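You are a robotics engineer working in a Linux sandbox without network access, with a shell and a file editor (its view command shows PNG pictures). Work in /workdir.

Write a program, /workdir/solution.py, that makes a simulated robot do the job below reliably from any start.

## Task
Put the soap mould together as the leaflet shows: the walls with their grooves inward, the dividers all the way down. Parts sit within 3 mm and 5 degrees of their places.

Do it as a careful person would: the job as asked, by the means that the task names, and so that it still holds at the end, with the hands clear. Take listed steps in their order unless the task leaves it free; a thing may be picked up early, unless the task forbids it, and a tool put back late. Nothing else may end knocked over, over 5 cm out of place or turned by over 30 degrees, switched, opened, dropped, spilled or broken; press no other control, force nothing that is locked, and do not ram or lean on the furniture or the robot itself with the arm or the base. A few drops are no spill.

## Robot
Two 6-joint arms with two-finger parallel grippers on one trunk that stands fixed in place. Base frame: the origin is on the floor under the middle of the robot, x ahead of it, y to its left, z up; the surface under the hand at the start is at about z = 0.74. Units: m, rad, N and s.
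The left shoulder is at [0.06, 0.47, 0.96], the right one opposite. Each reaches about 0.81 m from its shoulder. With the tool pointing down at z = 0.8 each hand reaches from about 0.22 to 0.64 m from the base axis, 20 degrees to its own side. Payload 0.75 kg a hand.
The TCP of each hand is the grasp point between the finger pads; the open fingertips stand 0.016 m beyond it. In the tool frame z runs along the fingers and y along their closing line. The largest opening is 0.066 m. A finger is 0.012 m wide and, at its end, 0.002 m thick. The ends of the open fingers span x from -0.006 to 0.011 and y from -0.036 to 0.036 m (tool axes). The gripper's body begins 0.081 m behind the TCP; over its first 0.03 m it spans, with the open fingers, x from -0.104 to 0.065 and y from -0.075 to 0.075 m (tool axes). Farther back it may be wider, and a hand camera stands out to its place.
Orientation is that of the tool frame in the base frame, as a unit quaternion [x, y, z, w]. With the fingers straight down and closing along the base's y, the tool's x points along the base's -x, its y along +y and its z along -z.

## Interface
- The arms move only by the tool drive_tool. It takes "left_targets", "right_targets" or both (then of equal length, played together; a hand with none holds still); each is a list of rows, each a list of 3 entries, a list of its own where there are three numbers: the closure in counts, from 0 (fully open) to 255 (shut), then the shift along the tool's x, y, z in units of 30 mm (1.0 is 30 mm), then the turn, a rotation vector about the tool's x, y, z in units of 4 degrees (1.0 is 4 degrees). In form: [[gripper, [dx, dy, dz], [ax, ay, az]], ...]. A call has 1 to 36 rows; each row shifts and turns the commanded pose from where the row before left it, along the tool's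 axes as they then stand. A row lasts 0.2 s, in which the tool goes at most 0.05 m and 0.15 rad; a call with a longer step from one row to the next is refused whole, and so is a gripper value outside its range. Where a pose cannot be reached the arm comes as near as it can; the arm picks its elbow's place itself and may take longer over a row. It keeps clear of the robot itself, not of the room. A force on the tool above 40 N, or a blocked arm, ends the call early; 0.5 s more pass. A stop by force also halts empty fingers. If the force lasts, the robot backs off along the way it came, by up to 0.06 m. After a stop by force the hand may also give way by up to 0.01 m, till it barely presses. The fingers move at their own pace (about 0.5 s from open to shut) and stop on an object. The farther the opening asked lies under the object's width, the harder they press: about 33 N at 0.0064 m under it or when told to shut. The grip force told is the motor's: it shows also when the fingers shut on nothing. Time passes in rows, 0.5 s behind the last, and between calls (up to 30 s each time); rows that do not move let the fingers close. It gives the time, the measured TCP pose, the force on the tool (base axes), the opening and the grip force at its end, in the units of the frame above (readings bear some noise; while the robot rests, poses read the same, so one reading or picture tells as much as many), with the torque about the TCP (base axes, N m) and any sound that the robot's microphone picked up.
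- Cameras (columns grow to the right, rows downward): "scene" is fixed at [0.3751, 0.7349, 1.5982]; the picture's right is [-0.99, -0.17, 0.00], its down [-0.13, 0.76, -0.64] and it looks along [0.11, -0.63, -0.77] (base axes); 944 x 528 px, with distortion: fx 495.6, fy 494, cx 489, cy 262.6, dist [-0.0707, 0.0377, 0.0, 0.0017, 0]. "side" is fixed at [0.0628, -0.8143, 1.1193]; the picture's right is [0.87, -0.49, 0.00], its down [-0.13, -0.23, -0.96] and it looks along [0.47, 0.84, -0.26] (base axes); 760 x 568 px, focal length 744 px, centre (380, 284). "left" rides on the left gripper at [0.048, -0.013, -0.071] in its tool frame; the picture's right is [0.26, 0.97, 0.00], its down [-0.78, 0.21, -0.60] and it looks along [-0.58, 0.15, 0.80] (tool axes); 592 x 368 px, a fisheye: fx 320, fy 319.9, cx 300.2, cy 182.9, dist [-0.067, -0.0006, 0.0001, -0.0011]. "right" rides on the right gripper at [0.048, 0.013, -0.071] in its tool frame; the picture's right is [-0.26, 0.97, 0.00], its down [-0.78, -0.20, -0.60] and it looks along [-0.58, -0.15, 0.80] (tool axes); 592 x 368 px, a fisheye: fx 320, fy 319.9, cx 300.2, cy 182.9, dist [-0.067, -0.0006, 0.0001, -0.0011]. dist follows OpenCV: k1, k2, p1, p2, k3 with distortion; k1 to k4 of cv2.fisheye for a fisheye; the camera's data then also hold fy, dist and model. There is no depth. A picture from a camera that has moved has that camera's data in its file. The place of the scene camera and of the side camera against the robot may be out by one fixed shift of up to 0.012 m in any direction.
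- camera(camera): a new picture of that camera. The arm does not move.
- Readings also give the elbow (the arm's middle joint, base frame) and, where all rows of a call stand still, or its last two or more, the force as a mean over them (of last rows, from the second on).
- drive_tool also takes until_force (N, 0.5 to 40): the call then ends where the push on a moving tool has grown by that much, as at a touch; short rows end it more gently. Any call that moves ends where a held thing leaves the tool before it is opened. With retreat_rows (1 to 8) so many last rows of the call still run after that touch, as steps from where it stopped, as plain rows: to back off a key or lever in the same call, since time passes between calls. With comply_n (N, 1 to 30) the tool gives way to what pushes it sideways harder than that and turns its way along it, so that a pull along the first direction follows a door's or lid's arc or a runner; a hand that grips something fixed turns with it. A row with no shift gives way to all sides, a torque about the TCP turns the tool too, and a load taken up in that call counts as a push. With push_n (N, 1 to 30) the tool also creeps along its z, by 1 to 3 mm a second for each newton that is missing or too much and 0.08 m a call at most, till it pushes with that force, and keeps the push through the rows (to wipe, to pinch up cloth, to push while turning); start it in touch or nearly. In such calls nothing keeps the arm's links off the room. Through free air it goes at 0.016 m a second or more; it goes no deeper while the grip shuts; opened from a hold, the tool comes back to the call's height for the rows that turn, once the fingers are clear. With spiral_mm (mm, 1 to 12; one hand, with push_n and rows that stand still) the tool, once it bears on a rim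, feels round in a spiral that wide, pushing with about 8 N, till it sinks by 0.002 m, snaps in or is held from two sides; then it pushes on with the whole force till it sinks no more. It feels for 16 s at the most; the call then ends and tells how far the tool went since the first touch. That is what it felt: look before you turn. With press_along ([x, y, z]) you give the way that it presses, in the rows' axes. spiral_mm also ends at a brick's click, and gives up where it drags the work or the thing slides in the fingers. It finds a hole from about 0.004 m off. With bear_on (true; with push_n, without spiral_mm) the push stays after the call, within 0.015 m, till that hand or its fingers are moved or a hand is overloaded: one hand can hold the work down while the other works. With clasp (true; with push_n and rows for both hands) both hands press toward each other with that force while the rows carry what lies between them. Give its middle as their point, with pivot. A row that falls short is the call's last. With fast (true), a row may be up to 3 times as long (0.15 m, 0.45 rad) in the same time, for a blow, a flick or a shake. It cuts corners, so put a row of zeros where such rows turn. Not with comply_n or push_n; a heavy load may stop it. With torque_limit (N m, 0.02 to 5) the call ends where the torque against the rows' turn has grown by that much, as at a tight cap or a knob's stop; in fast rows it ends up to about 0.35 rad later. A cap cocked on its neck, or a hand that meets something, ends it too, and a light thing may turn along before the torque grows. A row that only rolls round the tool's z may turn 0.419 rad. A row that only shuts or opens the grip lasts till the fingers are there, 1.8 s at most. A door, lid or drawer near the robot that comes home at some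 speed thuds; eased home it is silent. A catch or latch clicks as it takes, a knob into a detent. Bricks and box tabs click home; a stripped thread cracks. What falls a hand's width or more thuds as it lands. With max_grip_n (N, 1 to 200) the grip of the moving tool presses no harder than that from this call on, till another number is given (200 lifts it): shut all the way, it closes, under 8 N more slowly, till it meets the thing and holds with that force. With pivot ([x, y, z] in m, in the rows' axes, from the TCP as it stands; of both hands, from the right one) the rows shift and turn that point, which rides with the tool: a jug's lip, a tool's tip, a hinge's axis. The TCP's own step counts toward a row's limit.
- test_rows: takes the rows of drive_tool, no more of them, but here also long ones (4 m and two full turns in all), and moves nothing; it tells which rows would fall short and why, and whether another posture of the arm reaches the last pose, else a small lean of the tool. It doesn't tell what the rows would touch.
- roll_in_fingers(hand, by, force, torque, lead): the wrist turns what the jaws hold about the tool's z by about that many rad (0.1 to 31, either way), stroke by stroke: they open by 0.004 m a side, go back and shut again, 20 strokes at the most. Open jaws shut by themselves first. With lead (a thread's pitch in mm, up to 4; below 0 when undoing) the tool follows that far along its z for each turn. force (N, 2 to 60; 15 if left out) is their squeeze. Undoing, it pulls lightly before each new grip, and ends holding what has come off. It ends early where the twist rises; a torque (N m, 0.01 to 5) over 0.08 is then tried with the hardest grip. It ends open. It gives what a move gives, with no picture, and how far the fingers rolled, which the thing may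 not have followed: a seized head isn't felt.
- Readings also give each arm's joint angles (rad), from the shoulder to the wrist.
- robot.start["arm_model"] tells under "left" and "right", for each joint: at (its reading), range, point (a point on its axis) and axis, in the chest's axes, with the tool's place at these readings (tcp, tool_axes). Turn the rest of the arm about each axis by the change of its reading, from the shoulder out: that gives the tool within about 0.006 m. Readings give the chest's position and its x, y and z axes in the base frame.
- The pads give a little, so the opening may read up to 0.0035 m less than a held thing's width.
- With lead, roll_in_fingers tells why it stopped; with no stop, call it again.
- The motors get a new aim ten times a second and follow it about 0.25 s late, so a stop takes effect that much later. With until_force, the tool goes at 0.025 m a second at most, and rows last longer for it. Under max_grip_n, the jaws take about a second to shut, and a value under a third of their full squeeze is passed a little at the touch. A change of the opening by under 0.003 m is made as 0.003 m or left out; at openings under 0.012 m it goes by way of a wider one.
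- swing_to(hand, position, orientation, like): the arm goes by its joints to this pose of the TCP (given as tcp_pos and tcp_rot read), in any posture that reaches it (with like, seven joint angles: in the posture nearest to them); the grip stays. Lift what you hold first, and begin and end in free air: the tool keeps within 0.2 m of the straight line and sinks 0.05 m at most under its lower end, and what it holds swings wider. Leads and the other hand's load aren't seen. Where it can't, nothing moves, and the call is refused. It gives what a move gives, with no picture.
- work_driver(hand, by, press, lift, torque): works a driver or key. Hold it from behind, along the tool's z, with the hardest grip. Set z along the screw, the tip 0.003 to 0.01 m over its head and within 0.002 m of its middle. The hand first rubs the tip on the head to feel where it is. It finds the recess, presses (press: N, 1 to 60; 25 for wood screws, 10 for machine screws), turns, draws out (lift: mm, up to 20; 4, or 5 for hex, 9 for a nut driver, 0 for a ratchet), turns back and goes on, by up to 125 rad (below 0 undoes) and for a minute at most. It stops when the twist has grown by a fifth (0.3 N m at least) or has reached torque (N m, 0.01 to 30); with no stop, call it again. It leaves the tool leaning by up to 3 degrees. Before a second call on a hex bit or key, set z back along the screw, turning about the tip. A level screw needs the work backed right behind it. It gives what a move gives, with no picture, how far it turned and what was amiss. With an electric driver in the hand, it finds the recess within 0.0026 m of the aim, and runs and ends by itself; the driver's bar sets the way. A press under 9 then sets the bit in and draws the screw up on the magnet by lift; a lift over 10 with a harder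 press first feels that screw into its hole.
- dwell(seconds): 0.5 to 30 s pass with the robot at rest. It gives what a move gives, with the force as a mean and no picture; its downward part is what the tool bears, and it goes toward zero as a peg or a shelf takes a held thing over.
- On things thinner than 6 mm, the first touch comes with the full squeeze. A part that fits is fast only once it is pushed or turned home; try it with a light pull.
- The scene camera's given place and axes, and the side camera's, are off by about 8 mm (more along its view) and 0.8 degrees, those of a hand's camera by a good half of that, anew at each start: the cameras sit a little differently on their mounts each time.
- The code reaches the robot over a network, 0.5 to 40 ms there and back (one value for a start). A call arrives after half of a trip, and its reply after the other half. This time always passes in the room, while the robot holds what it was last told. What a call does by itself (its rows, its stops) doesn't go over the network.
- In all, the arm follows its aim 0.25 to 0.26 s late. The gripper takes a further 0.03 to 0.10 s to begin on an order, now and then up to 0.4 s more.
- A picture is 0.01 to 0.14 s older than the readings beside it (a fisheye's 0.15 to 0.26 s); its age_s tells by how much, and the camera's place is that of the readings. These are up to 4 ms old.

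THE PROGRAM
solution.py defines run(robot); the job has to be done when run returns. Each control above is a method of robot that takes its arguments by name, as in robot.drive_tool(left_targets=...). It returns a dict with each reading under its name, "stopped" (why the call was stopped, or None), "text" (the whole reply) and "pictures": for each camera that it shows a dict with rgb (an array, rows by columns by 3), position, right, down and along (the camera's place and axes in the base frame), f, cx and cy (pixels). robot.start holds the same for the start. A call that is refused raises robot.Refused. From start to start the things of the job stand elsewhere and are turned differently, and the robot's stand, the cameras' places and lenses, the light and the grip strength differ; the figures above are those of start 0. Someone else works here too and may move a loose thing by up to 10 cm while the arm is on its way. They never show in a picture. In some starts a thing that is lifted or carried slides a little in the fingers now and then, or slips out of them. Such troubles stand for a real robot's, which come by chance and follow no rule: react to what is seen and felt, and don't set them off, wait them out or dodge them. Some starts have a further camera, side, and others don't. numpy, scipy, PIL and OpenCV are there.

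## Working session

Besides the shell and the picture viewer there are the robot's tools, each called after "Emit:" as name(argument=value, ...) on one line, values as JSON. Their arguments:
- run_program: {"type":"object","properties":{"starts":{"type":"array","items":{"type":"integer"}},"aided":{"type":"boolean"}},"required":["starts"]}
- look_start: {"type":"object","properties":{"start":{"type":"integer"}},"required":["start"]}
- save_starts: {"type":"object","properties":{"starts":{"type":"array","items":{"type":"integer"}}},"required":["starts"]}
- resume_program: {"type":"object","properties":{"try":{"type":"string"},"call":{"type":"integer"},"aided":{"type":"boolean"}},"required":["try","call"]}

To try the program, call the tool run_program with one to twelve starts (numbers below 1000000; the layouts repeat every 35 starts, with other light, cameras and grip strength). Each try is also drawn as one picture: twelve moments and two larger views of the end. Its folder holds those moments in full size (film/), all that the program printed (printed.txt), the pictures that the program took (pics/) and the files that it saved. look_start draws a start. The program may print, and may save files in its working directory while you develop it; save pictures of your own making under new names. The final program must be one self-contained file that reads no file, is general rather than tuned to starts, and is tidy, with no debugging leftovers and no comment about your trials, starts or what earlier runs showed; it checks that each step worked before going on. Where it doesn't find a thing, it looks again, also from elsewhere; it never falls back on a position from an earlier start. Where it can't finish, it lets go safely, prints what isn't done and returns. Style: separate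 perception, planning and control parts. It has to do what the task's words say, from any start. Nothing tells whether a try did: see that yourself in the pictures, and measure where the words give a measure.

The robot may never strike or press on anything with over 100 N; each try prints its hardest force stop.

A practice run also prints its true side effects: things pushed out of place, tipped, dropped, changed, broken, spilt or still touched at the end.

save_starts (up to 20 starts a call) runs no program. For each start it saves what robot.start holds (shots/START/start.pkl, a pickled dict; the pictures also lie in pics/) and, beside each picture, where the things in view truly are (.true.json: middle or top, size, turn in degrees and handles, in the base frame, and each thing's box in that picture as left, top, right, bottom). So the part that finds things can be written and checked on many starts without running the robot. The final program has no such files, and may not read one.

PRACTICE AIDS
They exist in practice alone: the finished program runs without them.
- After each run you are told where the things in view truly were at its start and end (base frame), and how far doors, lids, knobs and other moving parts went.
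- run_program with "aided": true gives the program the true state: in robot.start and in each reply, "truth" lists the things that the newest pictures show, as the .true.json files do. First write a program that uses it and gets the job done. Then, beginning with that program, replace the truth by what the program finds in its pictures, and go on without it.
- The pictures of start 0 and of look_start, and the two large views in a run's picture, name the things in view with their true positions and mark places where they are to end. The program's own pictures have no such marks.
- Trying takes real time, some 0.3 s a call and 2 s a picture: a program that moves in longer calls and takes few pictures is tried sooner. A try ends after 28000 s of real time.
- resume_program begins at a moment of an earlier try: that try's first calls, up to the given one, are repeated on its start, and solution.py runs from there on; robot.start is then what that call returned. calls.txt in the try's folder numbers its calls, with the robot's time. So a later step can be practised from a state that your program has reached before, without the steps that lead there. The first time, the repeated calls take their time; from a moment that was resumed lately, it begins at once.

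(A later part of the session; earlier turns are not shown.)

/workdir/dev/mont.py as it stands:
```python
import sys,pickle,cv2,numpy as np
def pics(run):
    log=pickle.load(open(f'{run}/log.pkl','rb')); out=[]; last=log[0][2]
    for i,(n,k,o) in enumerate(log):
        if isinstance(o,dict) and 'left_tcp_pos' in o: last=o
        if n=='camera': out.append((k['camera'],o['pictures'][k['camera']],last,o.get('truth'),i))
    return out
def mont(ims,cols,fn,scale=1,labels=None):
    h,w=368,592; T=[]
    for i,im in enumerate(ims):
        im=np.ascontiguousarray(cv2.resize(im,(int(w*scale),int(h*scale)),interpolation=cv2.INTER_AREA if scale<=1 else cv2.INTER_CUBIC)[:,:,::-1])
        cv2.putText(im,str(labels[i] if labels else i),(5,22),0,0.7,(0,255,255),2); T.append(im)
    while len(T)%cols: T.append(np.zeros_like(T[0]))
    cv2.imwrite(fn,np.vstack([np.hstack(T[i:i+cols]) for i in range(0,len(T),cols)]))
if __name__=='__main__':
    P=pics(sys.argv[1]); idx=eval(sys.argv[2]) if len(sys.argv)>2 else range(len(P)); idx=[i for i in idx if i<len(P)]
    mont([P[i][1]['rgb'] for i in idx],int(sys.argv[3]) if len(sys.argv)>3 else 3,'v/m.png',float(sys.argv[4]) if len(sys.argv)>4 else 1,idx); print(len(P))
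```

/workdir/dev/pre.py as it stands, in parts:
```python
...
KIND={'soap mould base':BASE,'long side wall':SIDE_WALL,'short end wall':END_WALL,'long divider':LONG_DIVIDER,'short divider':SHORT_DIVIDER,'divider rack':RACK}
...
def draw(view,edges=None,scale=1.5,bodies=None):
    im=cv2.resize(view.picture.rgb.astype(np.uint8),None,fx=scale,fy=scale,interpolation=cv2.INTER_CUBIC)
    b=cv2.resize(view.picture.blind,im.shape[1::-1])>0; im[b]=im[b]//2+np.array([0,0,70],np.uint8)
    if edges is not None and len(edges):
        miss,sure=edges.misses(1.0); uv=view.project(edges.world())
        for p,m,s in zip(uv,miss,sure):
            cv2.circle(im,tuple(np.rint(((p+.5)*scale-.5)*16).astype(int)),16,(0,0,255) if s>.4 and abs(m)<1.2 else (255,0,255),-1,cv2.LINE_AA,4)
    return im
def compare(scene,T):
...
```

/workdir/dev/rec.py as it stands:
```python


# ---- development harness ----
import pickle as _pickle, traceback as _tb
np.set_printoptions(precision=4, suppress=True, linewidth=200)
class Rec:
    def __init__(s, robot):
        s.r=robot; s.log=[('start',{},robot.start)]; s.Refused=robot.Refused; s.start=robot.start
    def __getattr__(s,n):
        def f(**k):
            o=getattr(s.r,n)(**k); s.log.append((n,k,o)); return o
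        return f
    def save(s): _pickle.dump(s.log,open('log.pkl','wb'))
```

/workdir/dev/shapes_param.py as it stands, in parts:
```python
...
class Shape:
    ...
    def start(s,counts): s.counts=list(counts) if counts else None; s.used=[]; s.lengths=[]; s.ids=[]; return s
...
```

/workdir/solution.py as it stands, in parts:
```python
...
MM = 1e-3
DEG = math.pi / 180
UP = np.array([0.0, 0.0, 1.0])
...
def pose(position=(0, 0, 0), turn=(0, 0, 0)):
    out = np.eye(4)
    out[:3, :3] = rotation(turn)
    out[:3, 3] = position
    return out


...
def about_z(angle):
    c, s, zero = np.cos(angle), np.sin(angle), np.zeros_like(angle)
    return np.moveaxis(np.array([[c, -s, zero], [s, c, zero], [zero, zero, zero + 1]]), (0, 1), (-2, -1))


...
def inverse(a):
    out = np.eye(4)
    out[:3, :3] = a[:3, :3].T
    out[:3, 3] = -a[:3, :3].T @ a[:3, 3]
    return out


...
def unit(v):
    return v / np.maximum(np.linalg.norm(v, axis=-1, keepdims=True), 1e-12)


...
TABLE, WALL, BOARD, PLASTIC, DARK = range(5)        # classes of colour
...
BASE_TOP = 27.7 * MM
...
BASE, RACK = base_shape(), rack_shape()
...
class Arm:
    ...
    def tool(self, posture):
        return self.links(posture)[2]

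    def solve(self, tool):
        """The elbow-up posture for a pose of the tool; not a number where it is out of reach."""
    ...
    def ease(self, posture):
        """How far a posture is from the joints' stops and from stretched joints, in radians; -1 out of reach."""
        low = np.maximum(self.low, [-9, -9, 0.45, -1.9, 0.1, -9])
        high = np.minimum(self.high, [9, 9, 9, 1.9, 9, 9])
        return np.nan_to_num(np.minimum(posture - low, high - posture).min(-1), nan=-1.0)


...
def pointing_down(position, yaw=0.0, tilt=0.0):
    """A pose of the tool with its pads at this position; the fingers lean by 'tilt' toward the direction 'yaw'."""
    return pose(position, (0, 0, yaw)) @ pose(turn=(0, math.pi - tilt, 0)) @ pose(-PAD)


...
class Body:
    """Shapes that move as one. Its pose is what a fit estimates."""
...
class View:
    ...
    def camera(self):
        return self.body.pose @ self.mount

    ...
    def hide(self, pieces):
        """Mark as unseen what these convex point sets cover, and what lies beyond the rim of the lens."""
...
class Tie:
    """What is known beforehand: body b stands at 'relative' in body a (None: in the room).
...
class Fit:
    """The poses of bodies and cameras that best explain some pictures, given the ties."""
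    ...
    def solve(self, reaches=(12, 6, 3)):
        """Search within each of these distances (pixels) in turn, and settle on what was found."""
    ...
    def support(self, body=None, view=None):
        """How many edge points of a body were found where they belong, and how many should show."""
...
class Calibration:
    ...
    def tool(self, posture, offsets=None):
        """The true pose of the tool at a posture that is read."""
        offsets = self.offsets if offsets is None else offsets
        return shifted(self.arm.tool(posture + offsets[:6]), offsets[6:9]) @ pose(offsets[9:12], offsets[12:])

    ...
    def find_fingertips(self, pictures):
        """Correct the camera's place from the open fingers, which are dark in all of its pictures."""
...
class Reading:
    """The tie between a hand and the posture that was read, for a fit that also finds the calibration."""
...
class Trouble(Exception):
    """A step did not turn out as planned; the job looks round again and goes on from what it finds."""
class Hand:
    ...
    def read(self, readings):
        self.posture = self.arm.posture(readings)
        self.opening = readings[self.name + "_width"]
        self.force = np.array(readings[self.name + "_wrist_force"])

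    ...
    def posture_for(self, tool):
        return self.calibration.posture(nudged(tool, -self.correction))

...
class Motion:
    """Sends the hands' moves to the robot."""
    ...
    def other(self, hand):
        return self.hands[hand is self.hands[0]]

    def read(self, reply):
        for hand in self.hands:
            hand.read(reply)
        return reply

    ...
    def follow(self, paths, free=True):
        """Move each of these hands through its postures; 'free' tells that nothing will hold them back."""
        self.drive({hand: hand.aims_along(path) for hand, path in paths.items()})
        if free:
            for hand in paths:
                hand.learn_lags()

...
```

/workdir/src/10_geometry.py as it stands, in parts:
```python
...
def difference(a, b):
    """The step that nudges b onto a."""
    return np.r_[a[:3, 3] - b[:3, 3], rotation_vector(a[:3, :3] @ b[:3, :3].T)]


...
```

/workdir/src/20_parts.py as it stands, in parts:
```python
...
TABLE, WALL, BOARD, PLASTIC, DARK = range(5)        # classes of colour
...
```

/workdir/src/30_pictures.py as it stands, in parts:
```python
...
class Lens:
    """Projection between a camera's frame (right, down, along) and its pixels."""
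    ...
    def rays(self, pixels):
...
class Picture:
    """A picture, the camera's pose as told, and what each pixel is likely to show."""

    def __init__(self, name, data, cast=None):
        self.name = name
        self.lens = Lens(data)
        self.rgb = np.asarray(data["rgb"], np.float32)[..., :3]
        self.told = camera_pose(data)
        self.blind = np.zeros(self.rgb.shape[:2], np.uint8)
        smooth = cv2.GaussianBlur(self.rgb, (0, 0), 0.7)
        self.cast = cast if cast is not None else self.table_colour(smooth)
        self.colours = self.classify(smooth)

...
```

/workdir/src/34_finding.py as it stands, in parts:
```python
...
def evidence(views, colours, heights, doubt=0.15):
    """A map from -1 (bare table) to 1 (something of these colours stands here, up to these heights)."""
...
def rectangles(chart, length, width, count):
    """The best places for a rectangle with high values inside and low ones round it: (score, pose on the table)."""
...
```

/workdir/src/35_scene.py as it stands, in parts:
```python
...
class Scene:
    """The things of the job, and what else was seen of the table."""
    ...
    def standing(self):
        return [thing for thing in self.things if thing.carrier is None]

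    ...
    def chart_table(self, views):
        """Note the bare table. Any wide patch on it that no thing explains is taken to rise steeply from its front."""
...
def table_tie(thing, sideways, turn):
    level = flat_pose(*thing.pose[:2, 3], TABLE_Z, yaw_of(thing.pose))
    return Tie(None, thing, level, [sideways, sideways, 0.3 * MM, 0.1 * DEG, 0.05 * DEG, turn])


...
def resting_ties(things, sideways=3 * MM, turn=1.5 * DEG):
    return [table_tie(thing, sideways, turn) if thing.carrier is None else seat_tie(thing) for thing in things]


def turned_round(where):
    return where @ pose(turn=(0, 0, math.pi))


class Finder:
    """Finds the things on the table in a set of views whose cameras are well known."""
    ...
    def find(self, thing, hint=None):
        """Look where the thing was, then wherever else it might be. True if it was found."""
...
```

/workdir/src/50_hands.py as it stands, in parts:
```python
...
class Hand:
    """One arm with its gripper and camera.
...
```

```bash
cd /workdir; cat > src/36_eyes.py <<'EOF'
# ============================================================================
# Perception: looking with the hands' cameras
# ============================================================================

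class HandView(View):
    """A picture from a hand's camera. Its body is the tool, as it stood then."""

    def __init__(self, hand, picture, hands):
        super().__init__(picture, Body(hand.tool), hand.calibration.mount)
        self.hand = hand
        self.arms = {other: (other.posture, other.opening) for other in hands}

    @property
    def posture(self):
        return self.arms[self.hand][0]

    def hide_arms(self, more=()):
        pieces = list(more)
        for hand, (posture, opening) in self.arms.items():
            links, gripper, blades = hand.calibration.pieces(posture, opening)
            pieces += links + blades + ([] if hand is self.hand else gripper)
        self.hide(pieces)

    def reset(self, more=()):
        """Place the camera by the calibration alone."""
        self.mount, self.body.pose = self.hand.calibration.mount, self.hand.calibration.tool(self.posture)
        self.hide_arms(more)

    def tie(self):
        return Tie(None, self.body, self.hand.calibration.tool(self.posture), [1.5 * MM] * 3 + [0.25 * DEG] * 3)


class Eyes:
    """Takes pictures and keeps the scene and the hands' true poses up to date from them."""

    def __init__(self, robot, hands, scene):
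        self.robot, self.hands, self.scene = robot, hands, scene
        self.casts = {}
        self.calibrated = False

    def views(self, hands):
        """A picture from each of these hands, once the arms have come to rest."""
        readings = self.robot.dwell(seconds=0.6)
        for hand in self.hands:
            hand.read(readings)
        views = []
        for hand in hands:
            picture = Picture(self.robot.camera(camera=hand.name)["pictures"][hand.name], self.casts.get(hand))
            self.casts[hand] = picture.cast
            views.append(HandView(hand, picture, self.hands))
        return views

    def calibrate(self, views):
        """Find the arms' errors from the base, which is sought in each picture by itself."""
        for hand in self.hands:
            hand.calibration.find_fingertips([view.picture for view in views if view.hand is hand])
        sightings = []
        for view in views:
            view.reset()
            score, where = rectangles(evidence([view], [BOARD], [BASE_TOP]), BASE.length, BASE.thickness, 1)[0]
            if score > 0.35:
                base = Body(where, BASE)
                ties = [table_tie(base, 0.05, 0.5), Tie(None, view.body, view.body.pose, [6 * MM] * 3 + [3 * DEG] * 3)]
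                found, total = Fit([view], [base], ties).solve((24, 12, 6, 3)).support()
                if found > max(50, 0.65 * total):
                    sightings.append((found, view, base.pose))
        if {view.hand for _, view, _ in sightings} != set(self.hands):
            raise Trouble("the base was not seen by both hands")
        base = self.scene.base
        base.pose = max(sightings, key=lambda sighting: sighting[0])[2].copy()
        for _, view, where in sightings:
            if where[:3, 0] @ base.pose[:3, 0] < 0:
                where = turned_round(where)
            view.body.pose = base.pose @ inverse(where) @ view.body.pose
        self.adjust([view for _, view, _ in sightings], [base], (6, 3))
        for view in views:
            view.reset()
        self.adjust(views, [base], (12, 6, 3))

    def adjust(self, views, things, reaches):
        """Fit the calibrations, the cameras and these things to the views, all at once."""
        ties = [hand.calibration for hand in self.hands] + resting_ties(things, 0.03, 0.2)
        ties += [Reading(view.hand.calibration, view.posture, view.body) for view in views]
        return Fit(views, things, ties).solve(reaches)

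    def survey(self, views):
        """Find all things in these views of the whole table. Returns those that were not found."""
        scene, first = self.scene, not self.calibrated
        if first:
            self.calibrate(views)
        finder = Finder(scene, views)
        lost = [thing for thing in scene.standing()
                if not finder.find(thing, None if first and thing is not scene.base else thing.pose)]
        if first and not lost:
            self.adjust(views, finder.found, (4, 2.5))
            self.calibrated = True
        scene.chart_table(views)
        return lost
EOF
python3 - <<'EOF'
s=open('/workdir/src/30_pictures.py').read()
s=s.replace('''    def __init__(self, name, data, cast=None):
        self.name = name
''','''    def __init__(self, data, cast=None):
''')
open('/workdir/src/30_pictures.py','w').write(s.rstrip()+'\n')
EOF
cat > dev/x7.py <<'EOF'
def sweep(side):
    return [pointing_down((x,side*y,1.05),side*yaw*DEG,tilt*DEG) for x,y,yaw,tilt in ((0.34,0.36,0,-25),(0.42,0.46,-120,-25),(0.5,0.44,-90,-25),(0.5,0.30,-60,-10),(0.5,0.22,-60,5),(0.26,0.22,-30,-10))]
def sight_pose(hand,target,azimuth,elevation,distance,roll):
    lens=LENS[hand.name]; ray=lens.rays(np.array([lens.centre[0],0.24*lens.height]))
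    right=unit(np.cross([0,1,0],ray)); cam=np.c_[right,np.cross(ray,right),ray]
    look=np.array([math.cos(azimuth)*math.cos(elevation),math.sin(azimuth)*math.cos(elevation),-math.sin(elevation)]); r=unit(np.cross(UP,look))
    W=np.c_[r,np.cross(look,r),look]@about_z(roll); C=np.eye(4); C[:3,:3]=W@cam.T; C[:3,3]=target-distance*look
    return C@inverse(hand.calibration.mount)
def run(robot):
    global LENS
    r=Rec(robot); f=open('notes.txt','w')
    try:
        LENS={h:Lens(robot.start['pictures'][h]) for h in ('left','right')}
        M=Motion(r); b=[t for t in robot.start['truth'] if 'base' in t['name']][0]; c=np.array(b['centre'])
        def go(paths):
            n=max(int(np.abs(q-h.posture).max()/0.1)+1 for h,q in paths.items())
            M.follow({h:np.linspace(h.posture,q,n+1)[1:] for h,q in paths.items()})
        for k in range(6):
            go({h:h.posture_for(sweep(h.arm.side)[k]) for h in M.hands}); r.dwell(seconds=0.6)
            for h in M.hands: r.camera(camera=h.name)
        home={h:h.posture_for(sweep(h.arm.side)[0]) for h in M.hands}
        if len(r.log)%1==0:
          for h in M.hands:
            go(home); s=h.arm.side; d=c-h.arm.shoulder; az=math.atan2(d[1],d[0])
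            for a,e,D,roll in ((10,45,.26,0),):
                T=sight_pose(h,c,az+s*a*DEG,e*DEG,D,s*roll*DEG); q=h.posture_for(T); print('ease',h.arm.ease(q),T[:3,3],file=f)
                if h.arm.ease(q)>0.05 and T[2,3]>0.87: go({h:q}); r.dwell(seconds=0.6); r.camera(camera=h.name)
    finally: r.save()
EOF
cat src/*.py dev/rec.py dev/x7.py > solution.py; python3 -c "import solution"; df -h . | tail -1; du -sh runs
```

```text
/dev/vda        252G  2.8G   79G   4% /
1.2G	runs
```

Emit:
run_program(starts=[70,71,72,73,74,75,76,77,78,79,80,81], aided=true)

```text
start 70: the program ran to its end; ended at 36 s after 32 calls; force stops 0; side effects: none; picture: runs/009_start70/film.png
truly, at the start (base frame, m): soap mould base middle [0.484, -0.012, 0.765], turned -165.0 degrees; long side wall middle [0.509, 0.175, 0.762], turned 6.0 degrees; short end wall middle [0.433, 0.435, 0.762], turned 17.0 degrees; long side wall middle [0.543, 0.262, 0.762], turned -11.0 degrees; short end wall middle [0.45, 0.352, 0.762], turned 17.0 degrees; long divider middle [0.482, -0.247, 0.768], turned 27.0 degrees; short divider middle [0.503, -0.288, 0.777], turned 27.0 degrees; short divider middle [0.524, -0.329, 0.777], turned 27.0 degrees; short divider middle [0.545, -0.37, 0.777], turned 27.0 degrees; divider rack middle [0.513, -0.308, 0.754], turned -63.0 degrees
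truly, at the end (base frame, m): soap mould base middle [0.484, -0.012, 0.765], turned -165.0 degrees; long side wall middle [0.509, 0.175, 0.762], turned 6.0 degrees; short end wall middle [0.433, 0.435, 0.762], turned 17.0 degrees; long side wall middle [0.543, 0.262, 0.762], turned -11.0 degrees; short end wall middle [0.45, 0.352, 0.762], turned 17.0 degrees; long divider middle [0.482, -0.247, 0.768], turned 27.0 degrees; short divider middle [0.503, -0.288, 0.777], turned 27.0 degrees; short divider middle [0.524, -0.329, 0.777], turned 27.0 degrees; short divider middle [0.545, -0.37, 0.777], turned 27.0 degrees; divider rack middle [0.513, -0.308, 0.754], turned -63.0 degrees

start 71: the program ran to its end; ended at 40 s after 32 calls; force stops 0; side effects: none; picture: runs/009_start71/film.png
truly, at the start (base frame, m): soap mould base middle [0.488, -0.142, 0.765], turned 5.0 degrees; long side wall middle [0.533, 0.071, 0.762], turned -165.0 degrees; short end wall middle [0.535, 0.234, 0.762], turned -171.0 degrees; long side wall middle [0.521, 0.155, 0.762], turned 3.0 degrees; short end wall middle [0.454, 0.37, 0.762], turned 80.0 degrees; long divider middle [0.472, -0.381, 0.768], turned 16.0 degrees; short divider middle [0.484, -0.425, 0.777], turned 16.0 degrees; short divider middle [0.497, -0.47, 0.777], turned 16.0 degrees; short divider middle [0.509, -0.514, 0.777], turned 16.0 degrees; divider rack middle [0.491, -0.447, 0.754], turned -74.0 degrees
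truly, at the end (base frame, m): soap mould base middle [0.488, -0.142, 0.765], turned 5.0 degrees; long side wall middle [0.533, 0.071, 0.762], turned -165.0 degrees; short end wall middle [0.535, 0.234, 0.762], turned -171.0 degrees; long side wall middle [0.521, 0.155, 0.762], turned 3.0 degrees; short end wall middle [0.454, 0.37, 0.762], turned 80.0 degrees; long divider middle [0.472, -0.381, 0.768], turned 16.0 degrees; short divider middle [0.484, -0.425, 0.777], turned 16.0 degrees; short divider middle [0.497, -0.47, 0.777], turned 16.0 degrees; short divider middle [0.509, -0.514, 0.777], turned 16.0 degrees; divider rack middle [0.491, -0.447, 0.754], turned -74.0 degrees

start 72: the program ran to its end; ended at 35 s after 32 calls; force stops 0; side effects: none; picture: runs/009_start72/film.png
truly, at the start (base frame, m): soap mould base middle [0.548, -0.056, 0.765], turned 172.0 degrees; long side wall middle [0.526, 0.213, 0.762], turned 9.0 degrees; short end wall middle [0.569, 0.333, 0.762], turned 1.0 degrees; long side wall middle [0.577, 0.386, 0.762], turned -3.0 degrees; short end wall middle [0.43, 0.52, 0.762], turned 2.0 degrees; long divider middle [0.516, -0.276, 0.768], turned 15.0 degrees; short divider middle [0.527, -0.32, 0.777], turned 15.0 degrees; short divider middle [0.539, -0.365, 0.777], turned 15.0 degrees; short divider middle [0.55, -0.409, 0.777], turned 15.0 degrees; divider rack middle [0.533, -0.342, 0.754], turned -75.0 degrees
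truly, at the end (base frame, m): soap mould base middle [0.548, -0.056, 0.765], turned 172.0 degrees; long side wall middle [0.526, 0.213, 0.762], turned 9.0 degrees; short end wall middle [0.569, 0.333, 0.762], turned 1.0 degrees; long side wall middle [0.577, 0.386, 0.762], turned -3.0 degrees; short end wall middle [0.43, 0.52, 0.762], turned 2.0 degrees; long divider middle [0.516, -0.276, 0.768], turned 15.0 degrees; short divider middle [0.527, -0.32, 0.777], turned 15.0 degrees; short divider middle [0.539, -0.365, 0.777], turned 15.0 degrees; short divider middle [0.55, -0.409, 0.777], turned 15.0 degrees; divider rack middle [0.533, -0.342, 0.754], turned -75.0 degrees; leaflet middle [0.864, 0.053, 0.873], turned -85.0 degrees

start 73: the program ran to its end; ended at 36 s after 32 calls; force stops 0; side effects: none; picture: runs/009_start73/film.png
truly, at the start (base frame, m): soap mould base middle [0.512, -0.006, 0.765], turned 22.0 degrees; long side wall middle [0.661, 0.238, 0.762], turned -4.0 degrees; short end wall middle [0.612, 0.381, 0.762], turned -177.0 degrees; long side wall middle [0.593, 0.306, 0.762], turned -3.0 degrees; short end wall middle [0.58, 0.486, 0.762], turned -29.0 degrees; long divider middle [0.577, -0.286, 0.768], turned 19.0 degrees; short divider middle [0.592, -0.329, 0.777], turned 19.0 degrees; short divider middle [0.607, -0.373, 0.777], turned 19.0 degrees; short divider middle [0.622, -0.416, 0.777], turned 19.0 degrees
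truly, at the end (base frame, m): soap mould base middle [0.512, -0.006, 0.765], turned 22.0 degrees; long side wall middle [0.661, 0.238, 0.762], turned -4.0 degrees; short end wall middle [0.612, 0.381, 0.762], turned -177.0 degrees; long side wall middle [0.593, 0.306, 0.762], turned -3.0 degrees; short end wall middle [0.58, 0.486, 0.762], turned -29.0 degrees; long divider middle [0.577, -0.286, 0.768], turned 19.0 degrees; short divider middle [0.592, -0.329, 0.777], turned 19.0 degrees; short divider middle [0.607, -0.373, 0.777], turned 19.0 degrees; short divider middle [0.622, -0.416, 0.777], turned 19.0 degrees; divider rack middle [0.6, -0.351, 0.754], turned -71.0 degrees

start 74: the program ran to its end; ended at 37 s after 32 calls; force stops 0; side effects: none; picture: runs/009_start74/film.png
truly, at the start (base frame, m): soap mould base middle [0.518, -0.08, 0.765], turned 162.0 degrees; long side wall middle [0.595, 0.128, 0.762], turned 5.0 degrees; short end wall middle [0.46, 0.266, 0.762], turned 30.0 degrees; long side wall middle [0.495, 0.187, 0.762], turned 0.0 degrees; short end wall middle [0.437, 0.428, 0.762], turned 141.0 degrees; long divider middle [0.51, -0.359, 0.768], turned 21.0 degrees; short divider middle [0.526, -0.402, 0.777], turned 21.0 degrees; short divider middle [0.542, -0.445, 0.777], turned 21.0 degrees; short divider middle [0.558, -0.488, 0.777], turned 21.0 degrees
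truly, at the end (base frame, m): soap mould base middle [0.518, -0.08, 0.765], turned 162.0 degrees; long side wall middle [0.595, 0.128, 0.762], turned 5.0 degrees; short end wall middle [0.46, 0.266, 0.762], turned 30.0 degrees; long side wall middle [0.495, 0.187, 0.762], turned 0.0 degrees; short end wall middle [0.437, 0.428, 0.762], turned 141.0 degrees; long divider middle [0.51, -0.359, 0.768], turned 21.0 degrees; short divider middle [0.526, -0.402, 0.777], turned 21.0 degrees; short divider middle [0.542, -0.445, 0.777], turned 21.0 degrees; short divider middle [0.558, -0.488, 0.777], turned 21.0 degrees; divider rack middle [0.534, -0.424, 0.754], turned -69.0 degrees

start 75: the program ran to its end; ended at 30 s after 29 calls; force stops 0; side effects: none; picture: runs/009_start75/film.png
truly, at the start (base frame, m): soap mould base middle [0.579, -0.137, 0.765], turned 99.0 degrees; long side wall middle [0.554, 0.071, 0.762], turned 3.0 degrees; short end wall middle [0.501, 0.34, 0.762], turned -99.0 degrees; long side wall middle [0.541, 0.178, 0.762], turned -4.0 degrees; short end wall middle [0.576, 0.366, 0.762], turned -77.0 degrees; long divider middle [0.59, -0.399, 0.768], turned -15.0 degrees; short divider middle [0.578, -0.443, 0.777], turned -15.0 degrees; short divider middle [0.566, -0.488, 0.777], turned -15.0 degrees; short divider middle [0.554, -0.532, 0.777], turned -15.0 degrees; divider rack middle [0.572, -0.465, 0.754], turned -105.0 degrees
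truly, at the end (base frame, m): soap mould base middle [0.579, -0.137, 0.765], turned 99.0 degrees; long side wall middle [0.554, 0.071, 0.762], turned 3.0 degrees; short end wall middle [0.501, 0.34, 0.762], turned -99.0 degrees; long side wall middle [0.541, 0.178, 0.762], turned -4.0 degrees; short end wall middle [0.576, 0.366, 0.762], turned -77.0 degrees; long divider middle [0.59, -0.399, 0.768], turned -15.0 degrees; short divider middle [0.578, -0.443, 0.777], turned -15.0 degrees; short divider middle [0.566, -0.488, 0.777], turned -15.0 degrees; short divider middle [0.554, -0.532, 0.777], turned -15.0 degrees; divider rack middle [0.572, -0.465, 0.754], turned -105.0 degrees; leaflet middle [0.86, -0.087, 0.873], turned -98.0 degrees

start 76: the program ran to its end; ended at 37 s after 32 calls; force stops 0; side effects: none; picture: runs/009_start76/film.png
truly, at the start (base frame, m): soap mould base middle [0.477, -0.034, 0.765], turned 166.0 degrees; long side wall middle [0.503, 0.184, 0.762], turned -4.0 degrees; short end wall middle [0.627, 0.305, 0.762], turned 2.0 degrees; long side wall middle [0.616, 0.249, 0.762], turned -5.0 degrees; short end wall middle [0.425, 0.338, 0.762], turned -161.0 degrees; long divider middle [0.46, -0.221, 0.768], turned -7.0 degrees; short divider middle [0.454, -0.267, 0.777], turned -7.0 degrees; short divider middle [0.449, -0.313, 0.777], turned -7.0 degrees; short divider middle [0.443, -0.358, 0.777], turned -7.0 degrees; divider rack middle [0.452, -0.29, 0.754], turned -97.0 degrees
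truly, at the end (base frame, m): soap mould base middle [0.477, -0.034, 0.765], turned 166.0 degrees; long side wall middle [0.503, 0.184, 0.762], turned -4.0 degrees; short end wall middle [0.627, 0.305, 0.762], turned 2.0 degrees; long side wall middle [0.616, 0.249, 0.762], turned -5.0 degrees; short end wall middle [0.425, 0.338, 0.762], turned -161.0 degrees; long divider middle [0.46, -0.221, 0.768], turned -7.0 degrees; short divider middle [0.454, -0.267, 0.777], turned -7.0 degrees; short divider middle [0.449, -0.313, 0.777], turned -7.0 degrees; short divider middle [0.443, -0.358, 0.777], turned -7.0 degrees; divider rack middle [0.452, -0.29, 0.754], turned -97.0 degrees; leaflet middle [0.791, -0.105, 0.873], turned -97.0 degrees

start 77: the program ran to its end; ended at 30 s after 29 calls; force stops 0; side effects: none; picture: runs/009_start77/film.png
truly, at the start (base frame, m): soap mould base middle [0.578, -0.152, 0.765], turned -171.0 degrees; long side wall middle [0.521, 0.042, 0.762], turned -12.0 degrees; short end wall middle [0.6, 0.24, 0.762], turned 171.0 degrees; long side wall middle [0.632, 0.171, 0.762], turned 177.0 degrees; short end wall middle [0.606, 0.387, 0.762], turned -150.0 degrees; long divider middle [0.556, -0.386, 0.768], turned -33.0 degrees; short divider middle [0.532, -0.425, 0.777], turned -33.0 degrees; short divider middle [0.507, -0.464, 0.777], turned -33.0 degrees; short divider middle [0.482, -0.502, 0.777], turned -33.0 degrees; divider rack middle [0.519, -0.444, 0.754], turned -123.0 degrees
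truly, at the end (base frame, m): soap mould base middle [0.578, -0.152, 0.765], turned -171.0 degrees; long side wall middle [0.521, 0.042, 0.762], turned -12.0 degrees; short end wall middle [0.6, 0.24, 0.762], turned 171.0 degrees; long side wall middle [0.632, 0.171, 0.762], turned 177.0 degrees; short end wall middle [0.606, 0.387, 0.762], turned -150.0 degrees; long divider middle [0.556, -0.386, 0.768], turned -33.0 degrees; short divider middle [0.532, -0.425, 0.777], turned -33.0 degrees; short divider middle [0.507, -0.464, 0.777], turned -33.0 degrees; short divider middle [0.482, -0.502, 0.777], turned -33.0 degrees; divider rack middle [0.519, -0.444, 0.754], turned -123.0 degrees; leaflet middle [0.889, -0.098, 0.873], turned -97.0 degrees

start 78: the program ran to its end; ended at 36 s after 32 calls; force stops 0; side effects: none; picture: runs/009_start78/film.png
truly, at the start (base frame, m): soap mould base middle [0.53, 0.056, 0.765], turned 4.0 degrees; long side wall middle [0.665, 0.254, 0.762], turned 18.0 degrees; short end wall middle [0.542, 0.472, 0.762], turned -2.0 degrees; long side wall middle [0.547, 0.368, 0.762], turned -180.0 degrees; short end wall middle [0.631, 0.419, 0.762], turned -9.0 degrees; long divider middle [0.467, -0.171, 0.768], turned 1.0 degrees; short divider middle [0.468, -0.217, 0.777], turned 1.0 degrees; short divider middle [0.469, -0.263, 0.777], turned 1.0 degrees; short divider middle [0.47, -0.309, 0.777], turned 1.0 degrees; divider rack middle [0.469, -0.24, 0.754], turned -89.0 degrees
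truly, at the end (base frame, m): soap mould base middle [0.53, 0.056, 0.765], turned 4.0 degrees; long side wall middle [0.665, 0.254, 0.762], turned 18.0 degrees; short end wall middle [0.542, 0.472, 0.762], turned -2.0 degrees; long side wall middle [0.547, 0.368, 0.762], turned -180.0 degrees; short end wall middle [0.631, 0.419, 0.762], turned -9.0 degrees; long divider middle [0.467, -0.171, 0.768], turned 1.0 degrees; short divider middle [0.468, -0.217, 0.777], turned 1.0 degrees; short divider middle [0.469, -0.263, 0.777], turned 1.0 degrees; short divider middle [0.47, -0.309, 0.777], turned 1.0 degrees; divider rack middle [0.469, -0.24, 0.754], turned -89.0 degrees; leaflet middle [0.877, -0.121, 0.873], turned -85.0 degrees

start 79: the program ran to its end; ended at 36 s after 32 calls; force stops 0; side effects: none; picture: runs/009_start79/film.png
truly, at the start (base frame, m): soap mould base middle [0.486, -0.024, 0.765], turned -16.0 degrees; long side wall middle [0.55, 0.184, 0.762], turned 0.0 degrees; short end wall middle [0.477, 0.295, 0.762], turned -9.0 degrees; long side wall middle [0.57, 0.239, 0.762], turned -3.0 degrees; short end wall middle [0.45, 0.416, 0.762], turned -35.0 degrees; long divider middle [0.433, -0.331, 0.768], turned 34.0 degrees; short divider middle [0.458, -0.369, 0.777], turned 34.0 degrees; short divider middle [0.484, -0.408, 0.777], turned 34.0 degrees; short divider middle [0.509, -0.446, 0.777], turned 34.0 degrees; divider rack middle [0.471, -0.388, 0.754], turned -56.0 degrees
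truly, at the end (base frame, m): soap mould base middle [0.486, -0.024, 0.765], turned -16.0 degrees; long side wall middle [0.55, 0.184, 0.762], turned 0.0 degrees; short end wall middle [0.477, 0.295, 0.762], turned -9.0 degrees; long side wall middle [0.57, 0.239, 0.762], turned -3.0 degrees; short end wall middle [0.45, 0.416, 0.762], turned -35.0 degrees; long divider middle [0.433, -0.331, 0.768], turned 34.0 degrees; short divider middle [0.458, -0.369, 0.777], turned 34.0 degrees; short divider middle [0.484, -0.408, 0.777], turned 34.0 degrees; short divider middle [0.509, -0.446, 0.777], turned 34.0 degrees; divider rack middle [0.471, -0.388, 0.754], turned -56.0 degrees

start 80: the program ran to its end; ended at 36 s after 32 calls; force stops 0; side effects: none; picture: runs/009_start80/film.png
truly, at the start (base frame, m): soap mould base middle [0.481, -0.05, 0.765], turned -143.0 degrees; long side wall middle [0.557, 0.166, 0.762], turned 2.0 degrees; short end wall middle [0.711, 0.314, 0.762], turned -141.0 degrees; long side wall middle [0.438, 0.269, 0.762], turned -171.0 degrees; short end wall middle [0.492, 0.455, 0.762], turned 136.0 degrees; long divider middle [0.473, -0.319, 0.768], turned 26.0 degrees; short divider middle [0.493, -0.361, 0.777], turned 26.0 degrees; short divider middle [0.513, -0.402, 0.777], turned 26.0 degrees; short divider middle [0.533, -0.444, 0.777], turned 26.0 degrees; divider rack middle [0.503, -0.382, 0.754], turned -64.0 degrees
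truly, at the end (base frame, m): soap mould base middle [0.481, -0.05, 0.765], turned -143.0 degrees; long side wall middle [0.557, 0.166, 0.762], turned 2.0 degrees; short end wall middle [0.711, 0.314, 0.762], turned -141.0 degrees; long side wall middle [0.438, 0.269, 0.762], turned -171.0 degrees; short end wall middle [0.492, 0.455, 0.762], turned 136.0 degrees; long divider middle [0.473, -0.319, 0.768], turned 26.0 degrees; short divider middle [0.493, -0.361, 0.777], turned 26.0 degrees; short divider middle [0.513, -0.402, 0.777], turned 26.0 degrees; short divider middle [0.533, -0.444, 0.777], turned 26.0 degrees; divider rack middle [0.503, -0.382, 0.754], turned -64.0 degrees; leaflet middle [0.818, -0.112, 0.873], turned -81.0 degrees

start 81: the program ran to its end; ended at 37 s after 32 calls; force stops 0; side effects: none; picture: runs/009_start81/film.png
truly, at the start (base frame, m): soap mould base middle [0.49, -0.053, 0.765], turned -33.0 degrees; long side wall middle [0.558, 0.156, 0.762], turned 1.0 degrees; short end wall middle [0.669, 0.306, 0.762], turned 149.0 degrees; long side wall middle [0.57, 0.203, 0.762], turned 2.0 degrees; short end wall middle [0.46, 0.46, 0.762], turned -135.0 degrees; long divider middle [0.491, -0.299, 0.768], turned 5.0 degrees; short divider middle [0.495, -0.345, 0.777], turned 5.0 degrees; short divider middle [0.499, -0.39, 0.777], turned 5.0 degrees; short divider middle [0.502, -0.436, 0.777], turned 5.0 degrees
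truly, at the end (base frame, m): soap mould base middle [0.49, -0.053, 0.765], turned -33.0 degrees; long side wall middle [0.558, 0.156, 0.762], turned 1.0 degrees; short end wall middle [0.669, 0.306, 0.762], turned 149.0 degrees; long side wall middle [0.57, 0.203, 0.762], turned 2.0 degrees; short end wall middle [0.46, 0.46, 0.762], turned -135.0 degrees; long divider middle [0.491, -0.299, 0.768], turned 5.0 degrees; short divider middle [0.495, -0.345, 0.777], turned 5.0 degrees; short divider middle [0.499, -0.39, 0.777], turned 5.0 degrees; short divider middle [0.502, -0.436, 0.777], turned 5.0 degrees; divider rack middle [0.497, -0.367, 0.754], turned -85.0 degrees
```

```bash
cd /workdir; rm -rf runs/007* runs/008* runs/003* ; cat > dev/s6.py <<'EOF'
exec(open('dev/pre.py').read())
def load(run):
    log=pickle.load(open(f'{run}/log.pkl','rb')); start=log[0][2]
    hands=[Hand(n,start) for n in ('left','right')]; H={h.name:h for h in hands}; casts={}; views=[]
    for cam,p,last,tr,i in pics(run):
        if cam not in H: continue
        for h in hands: h.read(last)
        h=H[cam]; pic=Picture(p,casts.get(h)); casts[h]=pic.cast; views.append(HandView(h,pic,hands))
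    T={}
    for n,k,o in log:
        for t in o.get('truth',[]): T[(t['name'],tuple(t['centre']))]=t
    return hands,views,list(T.values())
if __name__=='__main__':
  tr0=Finder.trial; f0=Finder.find
  def trial(self,th,w):
    r=tr0(self,th,w); print('%d/%.2f'%r[:2],end=' '); return r
  def find(self,th,h=None):
    print(str(th)[:4],end=':'); r=f0(self,th,h); print('' if r else 'LOST',end='; '); return r
  Finder.trial=trial; Finder.find=find
  for s in eval(sys.argv[1]):
    run=glob.glob(f'runs/*_start{s}')[-1]; hands,views,T=load(run); sc=Scene(); E=Eyes(None,hands,sc); t0=time.time(); print(s,end=' ')
    lost=E.survey(views[:12]); print('%.0fs'%(time.time()-t0)); print('  ',compare(sc,T).split(' | long d')[0])
    res=np.array([difference(v.body.pose,v.hand.calibration.tool(v.posture)) for v in views[:12]]); print('   res max',np.abs(res[:,:3]).max(0)*1000,np.abs(res[:,3:]).max(0)/DEG,end=' ')
    for v in views[12:]:
        v.reset(); f=Fit([v],sc.things,[v.tie()]).solve((14,6,3)); d=difference(v.body.pose,v.hand.calibration.tool(v.posture)); print('val',np.round(d[:3]*1000,1),np.round(d[3:]/DEG,2),f.support(),end=' ')
    print()
    pickle.dump((hands,views,sc,T),open(run+'/cal.pkl','wb'))
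EOF
python3 dev/s6.py "range(70,76)" > v/a.txt 2>&1 & python3 dev/s6.py "range(76,82)" > v/b.txt 2>&1; wait; cat v/a.txt v/b.txt
```

```text
70 base:1265/0.96 ; rack:1451/0.72 2278/0.91 ; side:871/0.91 563/0.68 ; side:612/0.69 924/0.87 ; end :337/0.81 307/0.76 ; end :338/0.85 314/0.83 ; 16s
   base -1,-0,-0 0.2 | rack -0,-1,-0 0.2 | side w -1,1,-0 -0.3 | side w -1,1,-0 0.2 | end wa -2,1,0 -0.3 | end wa -2,1,0 0.3
   res max [0.621 0.282 0.671] [0.197 0.123 0.088] val [-0.7 -1.3 -0.3] [0.03 0.17 0.03] (589, 625) val [ 0.6 -1.9 -1.3] [ 0.05 -0.02 -0.05] (493, 520) 
71 base:1205/0.98 ; rack:1266/0.73 1932/0.91 ; side:885/0.89 586/0.69 ; side:644/0.72 986/0.90 ; end :399/0.78 434/0.81 ; end :305/0.78 246/0.69 ; 15s
   base -6,-4,0 -0.5 | rack -8,-6,0 -0.8 | side w -4,-3,-0 -0.8 | side w -5,-3,-0 -0.2 | end wa -5,-2,0 -0.3 | end wa -4,-2,0 0.1
   res max [0.485 0.483 0.809] [0.143 0.139 0.078] val [-1.2 -2.8  1.2] [-0.1   0.09  0.13] (365, 380) val [ 0.1 -0.7  0. ] [-0.01 -0.01 -0.16] (413, 429) 
72 base:1172/0.97 ; rack:1324/0.72 1974/0.89 ; side:715/0.81 492/0.64 ; side:285/0.56 402/0.63 ; end :246/0.69 217/0.67 ; end :288/0.66 276/0.64 ; 14s
   base -2,-0,0 0.1 | rack -2,-1,0 -0.4 | side w -1,1,-0 -0.0 | side w -1,2,-0 -0.1 | end wa -0,2,0 0.1 | end wa -1,1,-0 -0.2
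   res max [0.498 0.812 1.045] [0.158 0.142 0.084] val [-0.3 -2.2  0.6] [-0.1  -0.2   0.05] (152, 153) val [-0.7  1.5  0.7] [-0.02 -0.01 -0.03] (314, 335) 
73 base:1185/0.96 ; rack:1519/0.75 2175/0.90 ; side:359/0.64 517/0.78 ; side:575/0.74 794/0.89 ; end :340/0.86 368/0.87 ; end :348/0.85 362/0.87 ; 13s
   base 2,5,0 1.3 | rack 8,6,0 1.1 | side w -1,9,-0 0.7 | side w -1,10,-0 0.7 | end wa -3,8,0 1.0 | end wa -3,9,0 0.9
   res max [0.376 0.518 0.483] [0.108 0.108 0.096] val [ 0.6 -1.8 -0. ] [0.01 0.14 0.33] (508, 539) val [ 0.  -1.  -0.1] [ 0.04 -0.    0.08] (411, 436) 
74 base:1160/0.95 ; rack:1166/0.69 1963/0.91 ; side:653/0.86 400/0.63 ; side:796/0.90 502/0.68 ; end :391/0.89 384/0.88 ; end :392/0.87 364/0.81 ; 13s
   base -6,-5,-0 -0.2 | rack -6,-6,0 -0.5 | side w -5,-4,-0 -0.3 | side w -4,-5,-0 -0.6 | end wa -4,-3,0 0.1 | end wa -5,-4,0 0.2
   res max [0.496 0.613 0.585] [0.154 0.163 0.096] val [ 0.  -0.2 -1.2] [ 0.11  0.1  -0.1 ] (405, 448) val [-0.4 -1.3  0.1] [-0.01  0.02 -0.12] (408, 422) 
75 base:1092/0.94 ; rack:1180/0.73 1772/0.88 ; side:758/0.87 538/0.71 ; side:545/0.69 705/0.82 ; end :167/0.60 176/0.60 ; end :16/0.38 1/0.36 -88/0.24 -69/0.27 -51/0.29 -49/0.30 -108/0.21 -110/0.21 LOST; 13s
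   base 4,2,-0 0.2 | rack 4,1,-1 0.2 | side w 2,3,-0 -0.0 | side w 2,4,-0 -0.5 | end wa 3,7,-1 0.2 | end wa 10,60,-0 1.7
   res max [0.659 0.409 0.616] [0.091 0.078 0.064] val [-0.3 -2.3 -2.1] [ 0.11 -0.28  0.01] (421, 482) 
76 base:1185/0.94 ; rack:1529/0.78 2143/0.93 ; side:661/0.76 859/0.93 ; side:585/0.71 844/0.88 ; end :332/0.78 328/0.77 ; end :278/0.76 304/0.79 ; 16s
   base 2,1,-0 0.2 | rack 2,1,0 0.3 | side w 3,2,-0 -0.3 | side w 3,3,-0 -0.2 | end wa 2,2,0 -0.2 | end wa 3,3,0 0.2
   res max [0.478 0.532 0.611] [0.129 0.125 0.131] val [-1.   0.2 -1.5] [-0.12 -0.06  0.01] (468, 491) val [-0.  -0.3 -1. ] [ 0.01 -0.    0.13] (591, 622) 
77 base:990/0.86 ; rack:1301/0.76 1928/0.91 ; side:871/0.85 599/0.74 ; side:571/0.69 918/0.93 ; end :366/0.85 388/0.85 ; end :412/0.86 403/0.88 ; 16s
   base 7,-7,0 -0.3 | rack 6,-7,-0 -0.1 | side w 9,-6,-0 -0.6 | side w 9,-6,-0 0.1 | end wa 10,-5,0 -0.5 | end wa 10,-5,-0 -0.3
   res max [0.458 0.533 0.896] [0.139 0.101 0.253] val [-0.8  0.2 -0.8] [-0.04 -0.21  0.01] (399, 423) 
78 base:1164/0.93 ; rack:1385/0.73 2060/0.90 ; side:378/0.62 568/0.75 ; side:801/0.88 560/0.71 ; end :286/0.78 265/0.77 ; end :341/0.83 333/0.81 ; 15s
   base 6,-6,-0 -0.5 | rack 3,-7,-0 -0.2 | side w 10,-6,-0 -0.4 | side w 9,-7,-0 -0.7 | end wa 11,-5,0 179.4 | end wa 10,-6,0 179.9
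   res max [0.511 0.476 1.086] [0.154 0.168 0.132] val [-1.5 -1.2  0.1] [-0.15 -0.09 -0.16] (381, 404) val [-0.7 -1.7 -1. ] [-0.1   0.04 -0.  ] (413, 436) 
79 base:1018/0.93 ; rack:1146/0.70 1677/0.84 ; side:781/0.87 486/0.66 ; side:436/0.65 711/0.86 ; end :318/0.84 342/0.87 ; end :383/0.83 393/0.85 ; 13s
   base 1,6,-0 0.5 | rack 5,4,0 0.4 | side w -2,7,-0 0.5 | side w -3,7,-0 0.5 | end wa -3,6,0 0.2 | end wa -3,6,-0 1.0
   res max [0.494 0.496 0.493] [0.125 0.144 0.118] val [-0.7  0.3 -2. ] [-0.01  0.13  0.01] (375, 404) val [-1.2 -0.8 -1.7] [ 0.17 -0.02  0.15] (353, 369) 
80 base:1028/0.92 ; rack:1304/0.73 1869/0.88 ; side:474/0.69 682/0.81 ; side:796/0.91 549/0.70 ; end :255/0.71 263/0.71 ; end :306/0.76 341/0.78 ; 14s
   base 1,2,-0 0.1 | rack 1,2,0 -0.2 | side w 0,3,-0 0.3 | side w 1,3,-0 -0.1 | end wa 0,4,0 -180.0 | end wa 0,3,0 -0.1
   res max [0.556 0.592 0.559] [0.114 0.094 0.09 ] val [-0.1 -0.6 -2. ] [0.23 0.21 0.19] (371, 390) val [-1.2 -2.2 -1. ] [-0.02  0.12 -0.01] (334, 357) 
81 base:1135/0.92 ; rack:1450/0.76 1983/0.91 ; side:815/0.85 509/0.65 ; side:753/0.87 534/0.69 ; end :276/0.81 297/0.83 ; end :224/0.62 217/0.61 ; 13s
   base 3,-7,-0 -0.9 | rack -2,-9,0 -1.1 | side w 5,-7,-0 -0.6 | side w 6,-7,-0 -0.8 | end wa 9,-6,0 -1.3 | end wa 7,-8,-0 -0.8
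   res max [0.47  0.368 0.77 ] [0.09  0.131 0.105] val [-0.3 -0.7 -0.3] [-0.09 -0.08 -0.09] (428, 468) val [ 0.2 -1.2  0.8] [ 0.17  0.04 -0.03] (487, 509) 
```

```bash
cd /workdir; cat > dev/s7.py <<'EOF'
exec(open('dev/pre.py').read())
s=int(sys.argv[1]); run=glob.glob(f'runs/*_start{s}')[-1]; hands,views,sc,T=pickle.load(open(run+'/cal.pkl','rb'))
for th in sc.things: th.shape=[x for x in KIND.values() if x.name==th.shape.name][0]
f=Fit(views[:12],sc.things,[Tie(None,sc.base,sc.base.pose,[1e-5]*6)]).solve((3,))
ims=[draw(v,e,1.0) for v,e in list(zip(views,f.edges))[0:12:2]]
E=evidence(views[:12],[WALL],[6*MM,40*MM]); ims.append(np.dstack([np.uint8((E[::-1,::-1]+1)*127)]*3))
pal=np.array([[0,120,0],[220,80,20],[250,230,100],[230,230,255],[0,0,0]])
ims+= [np.uint8(views[k].picture.colours@pal) for k in (0,4)]
mont(ims,3,'v/m.png',1.0)
EOF
python3 dev/s7.py 75
```

```text
(no output)
```

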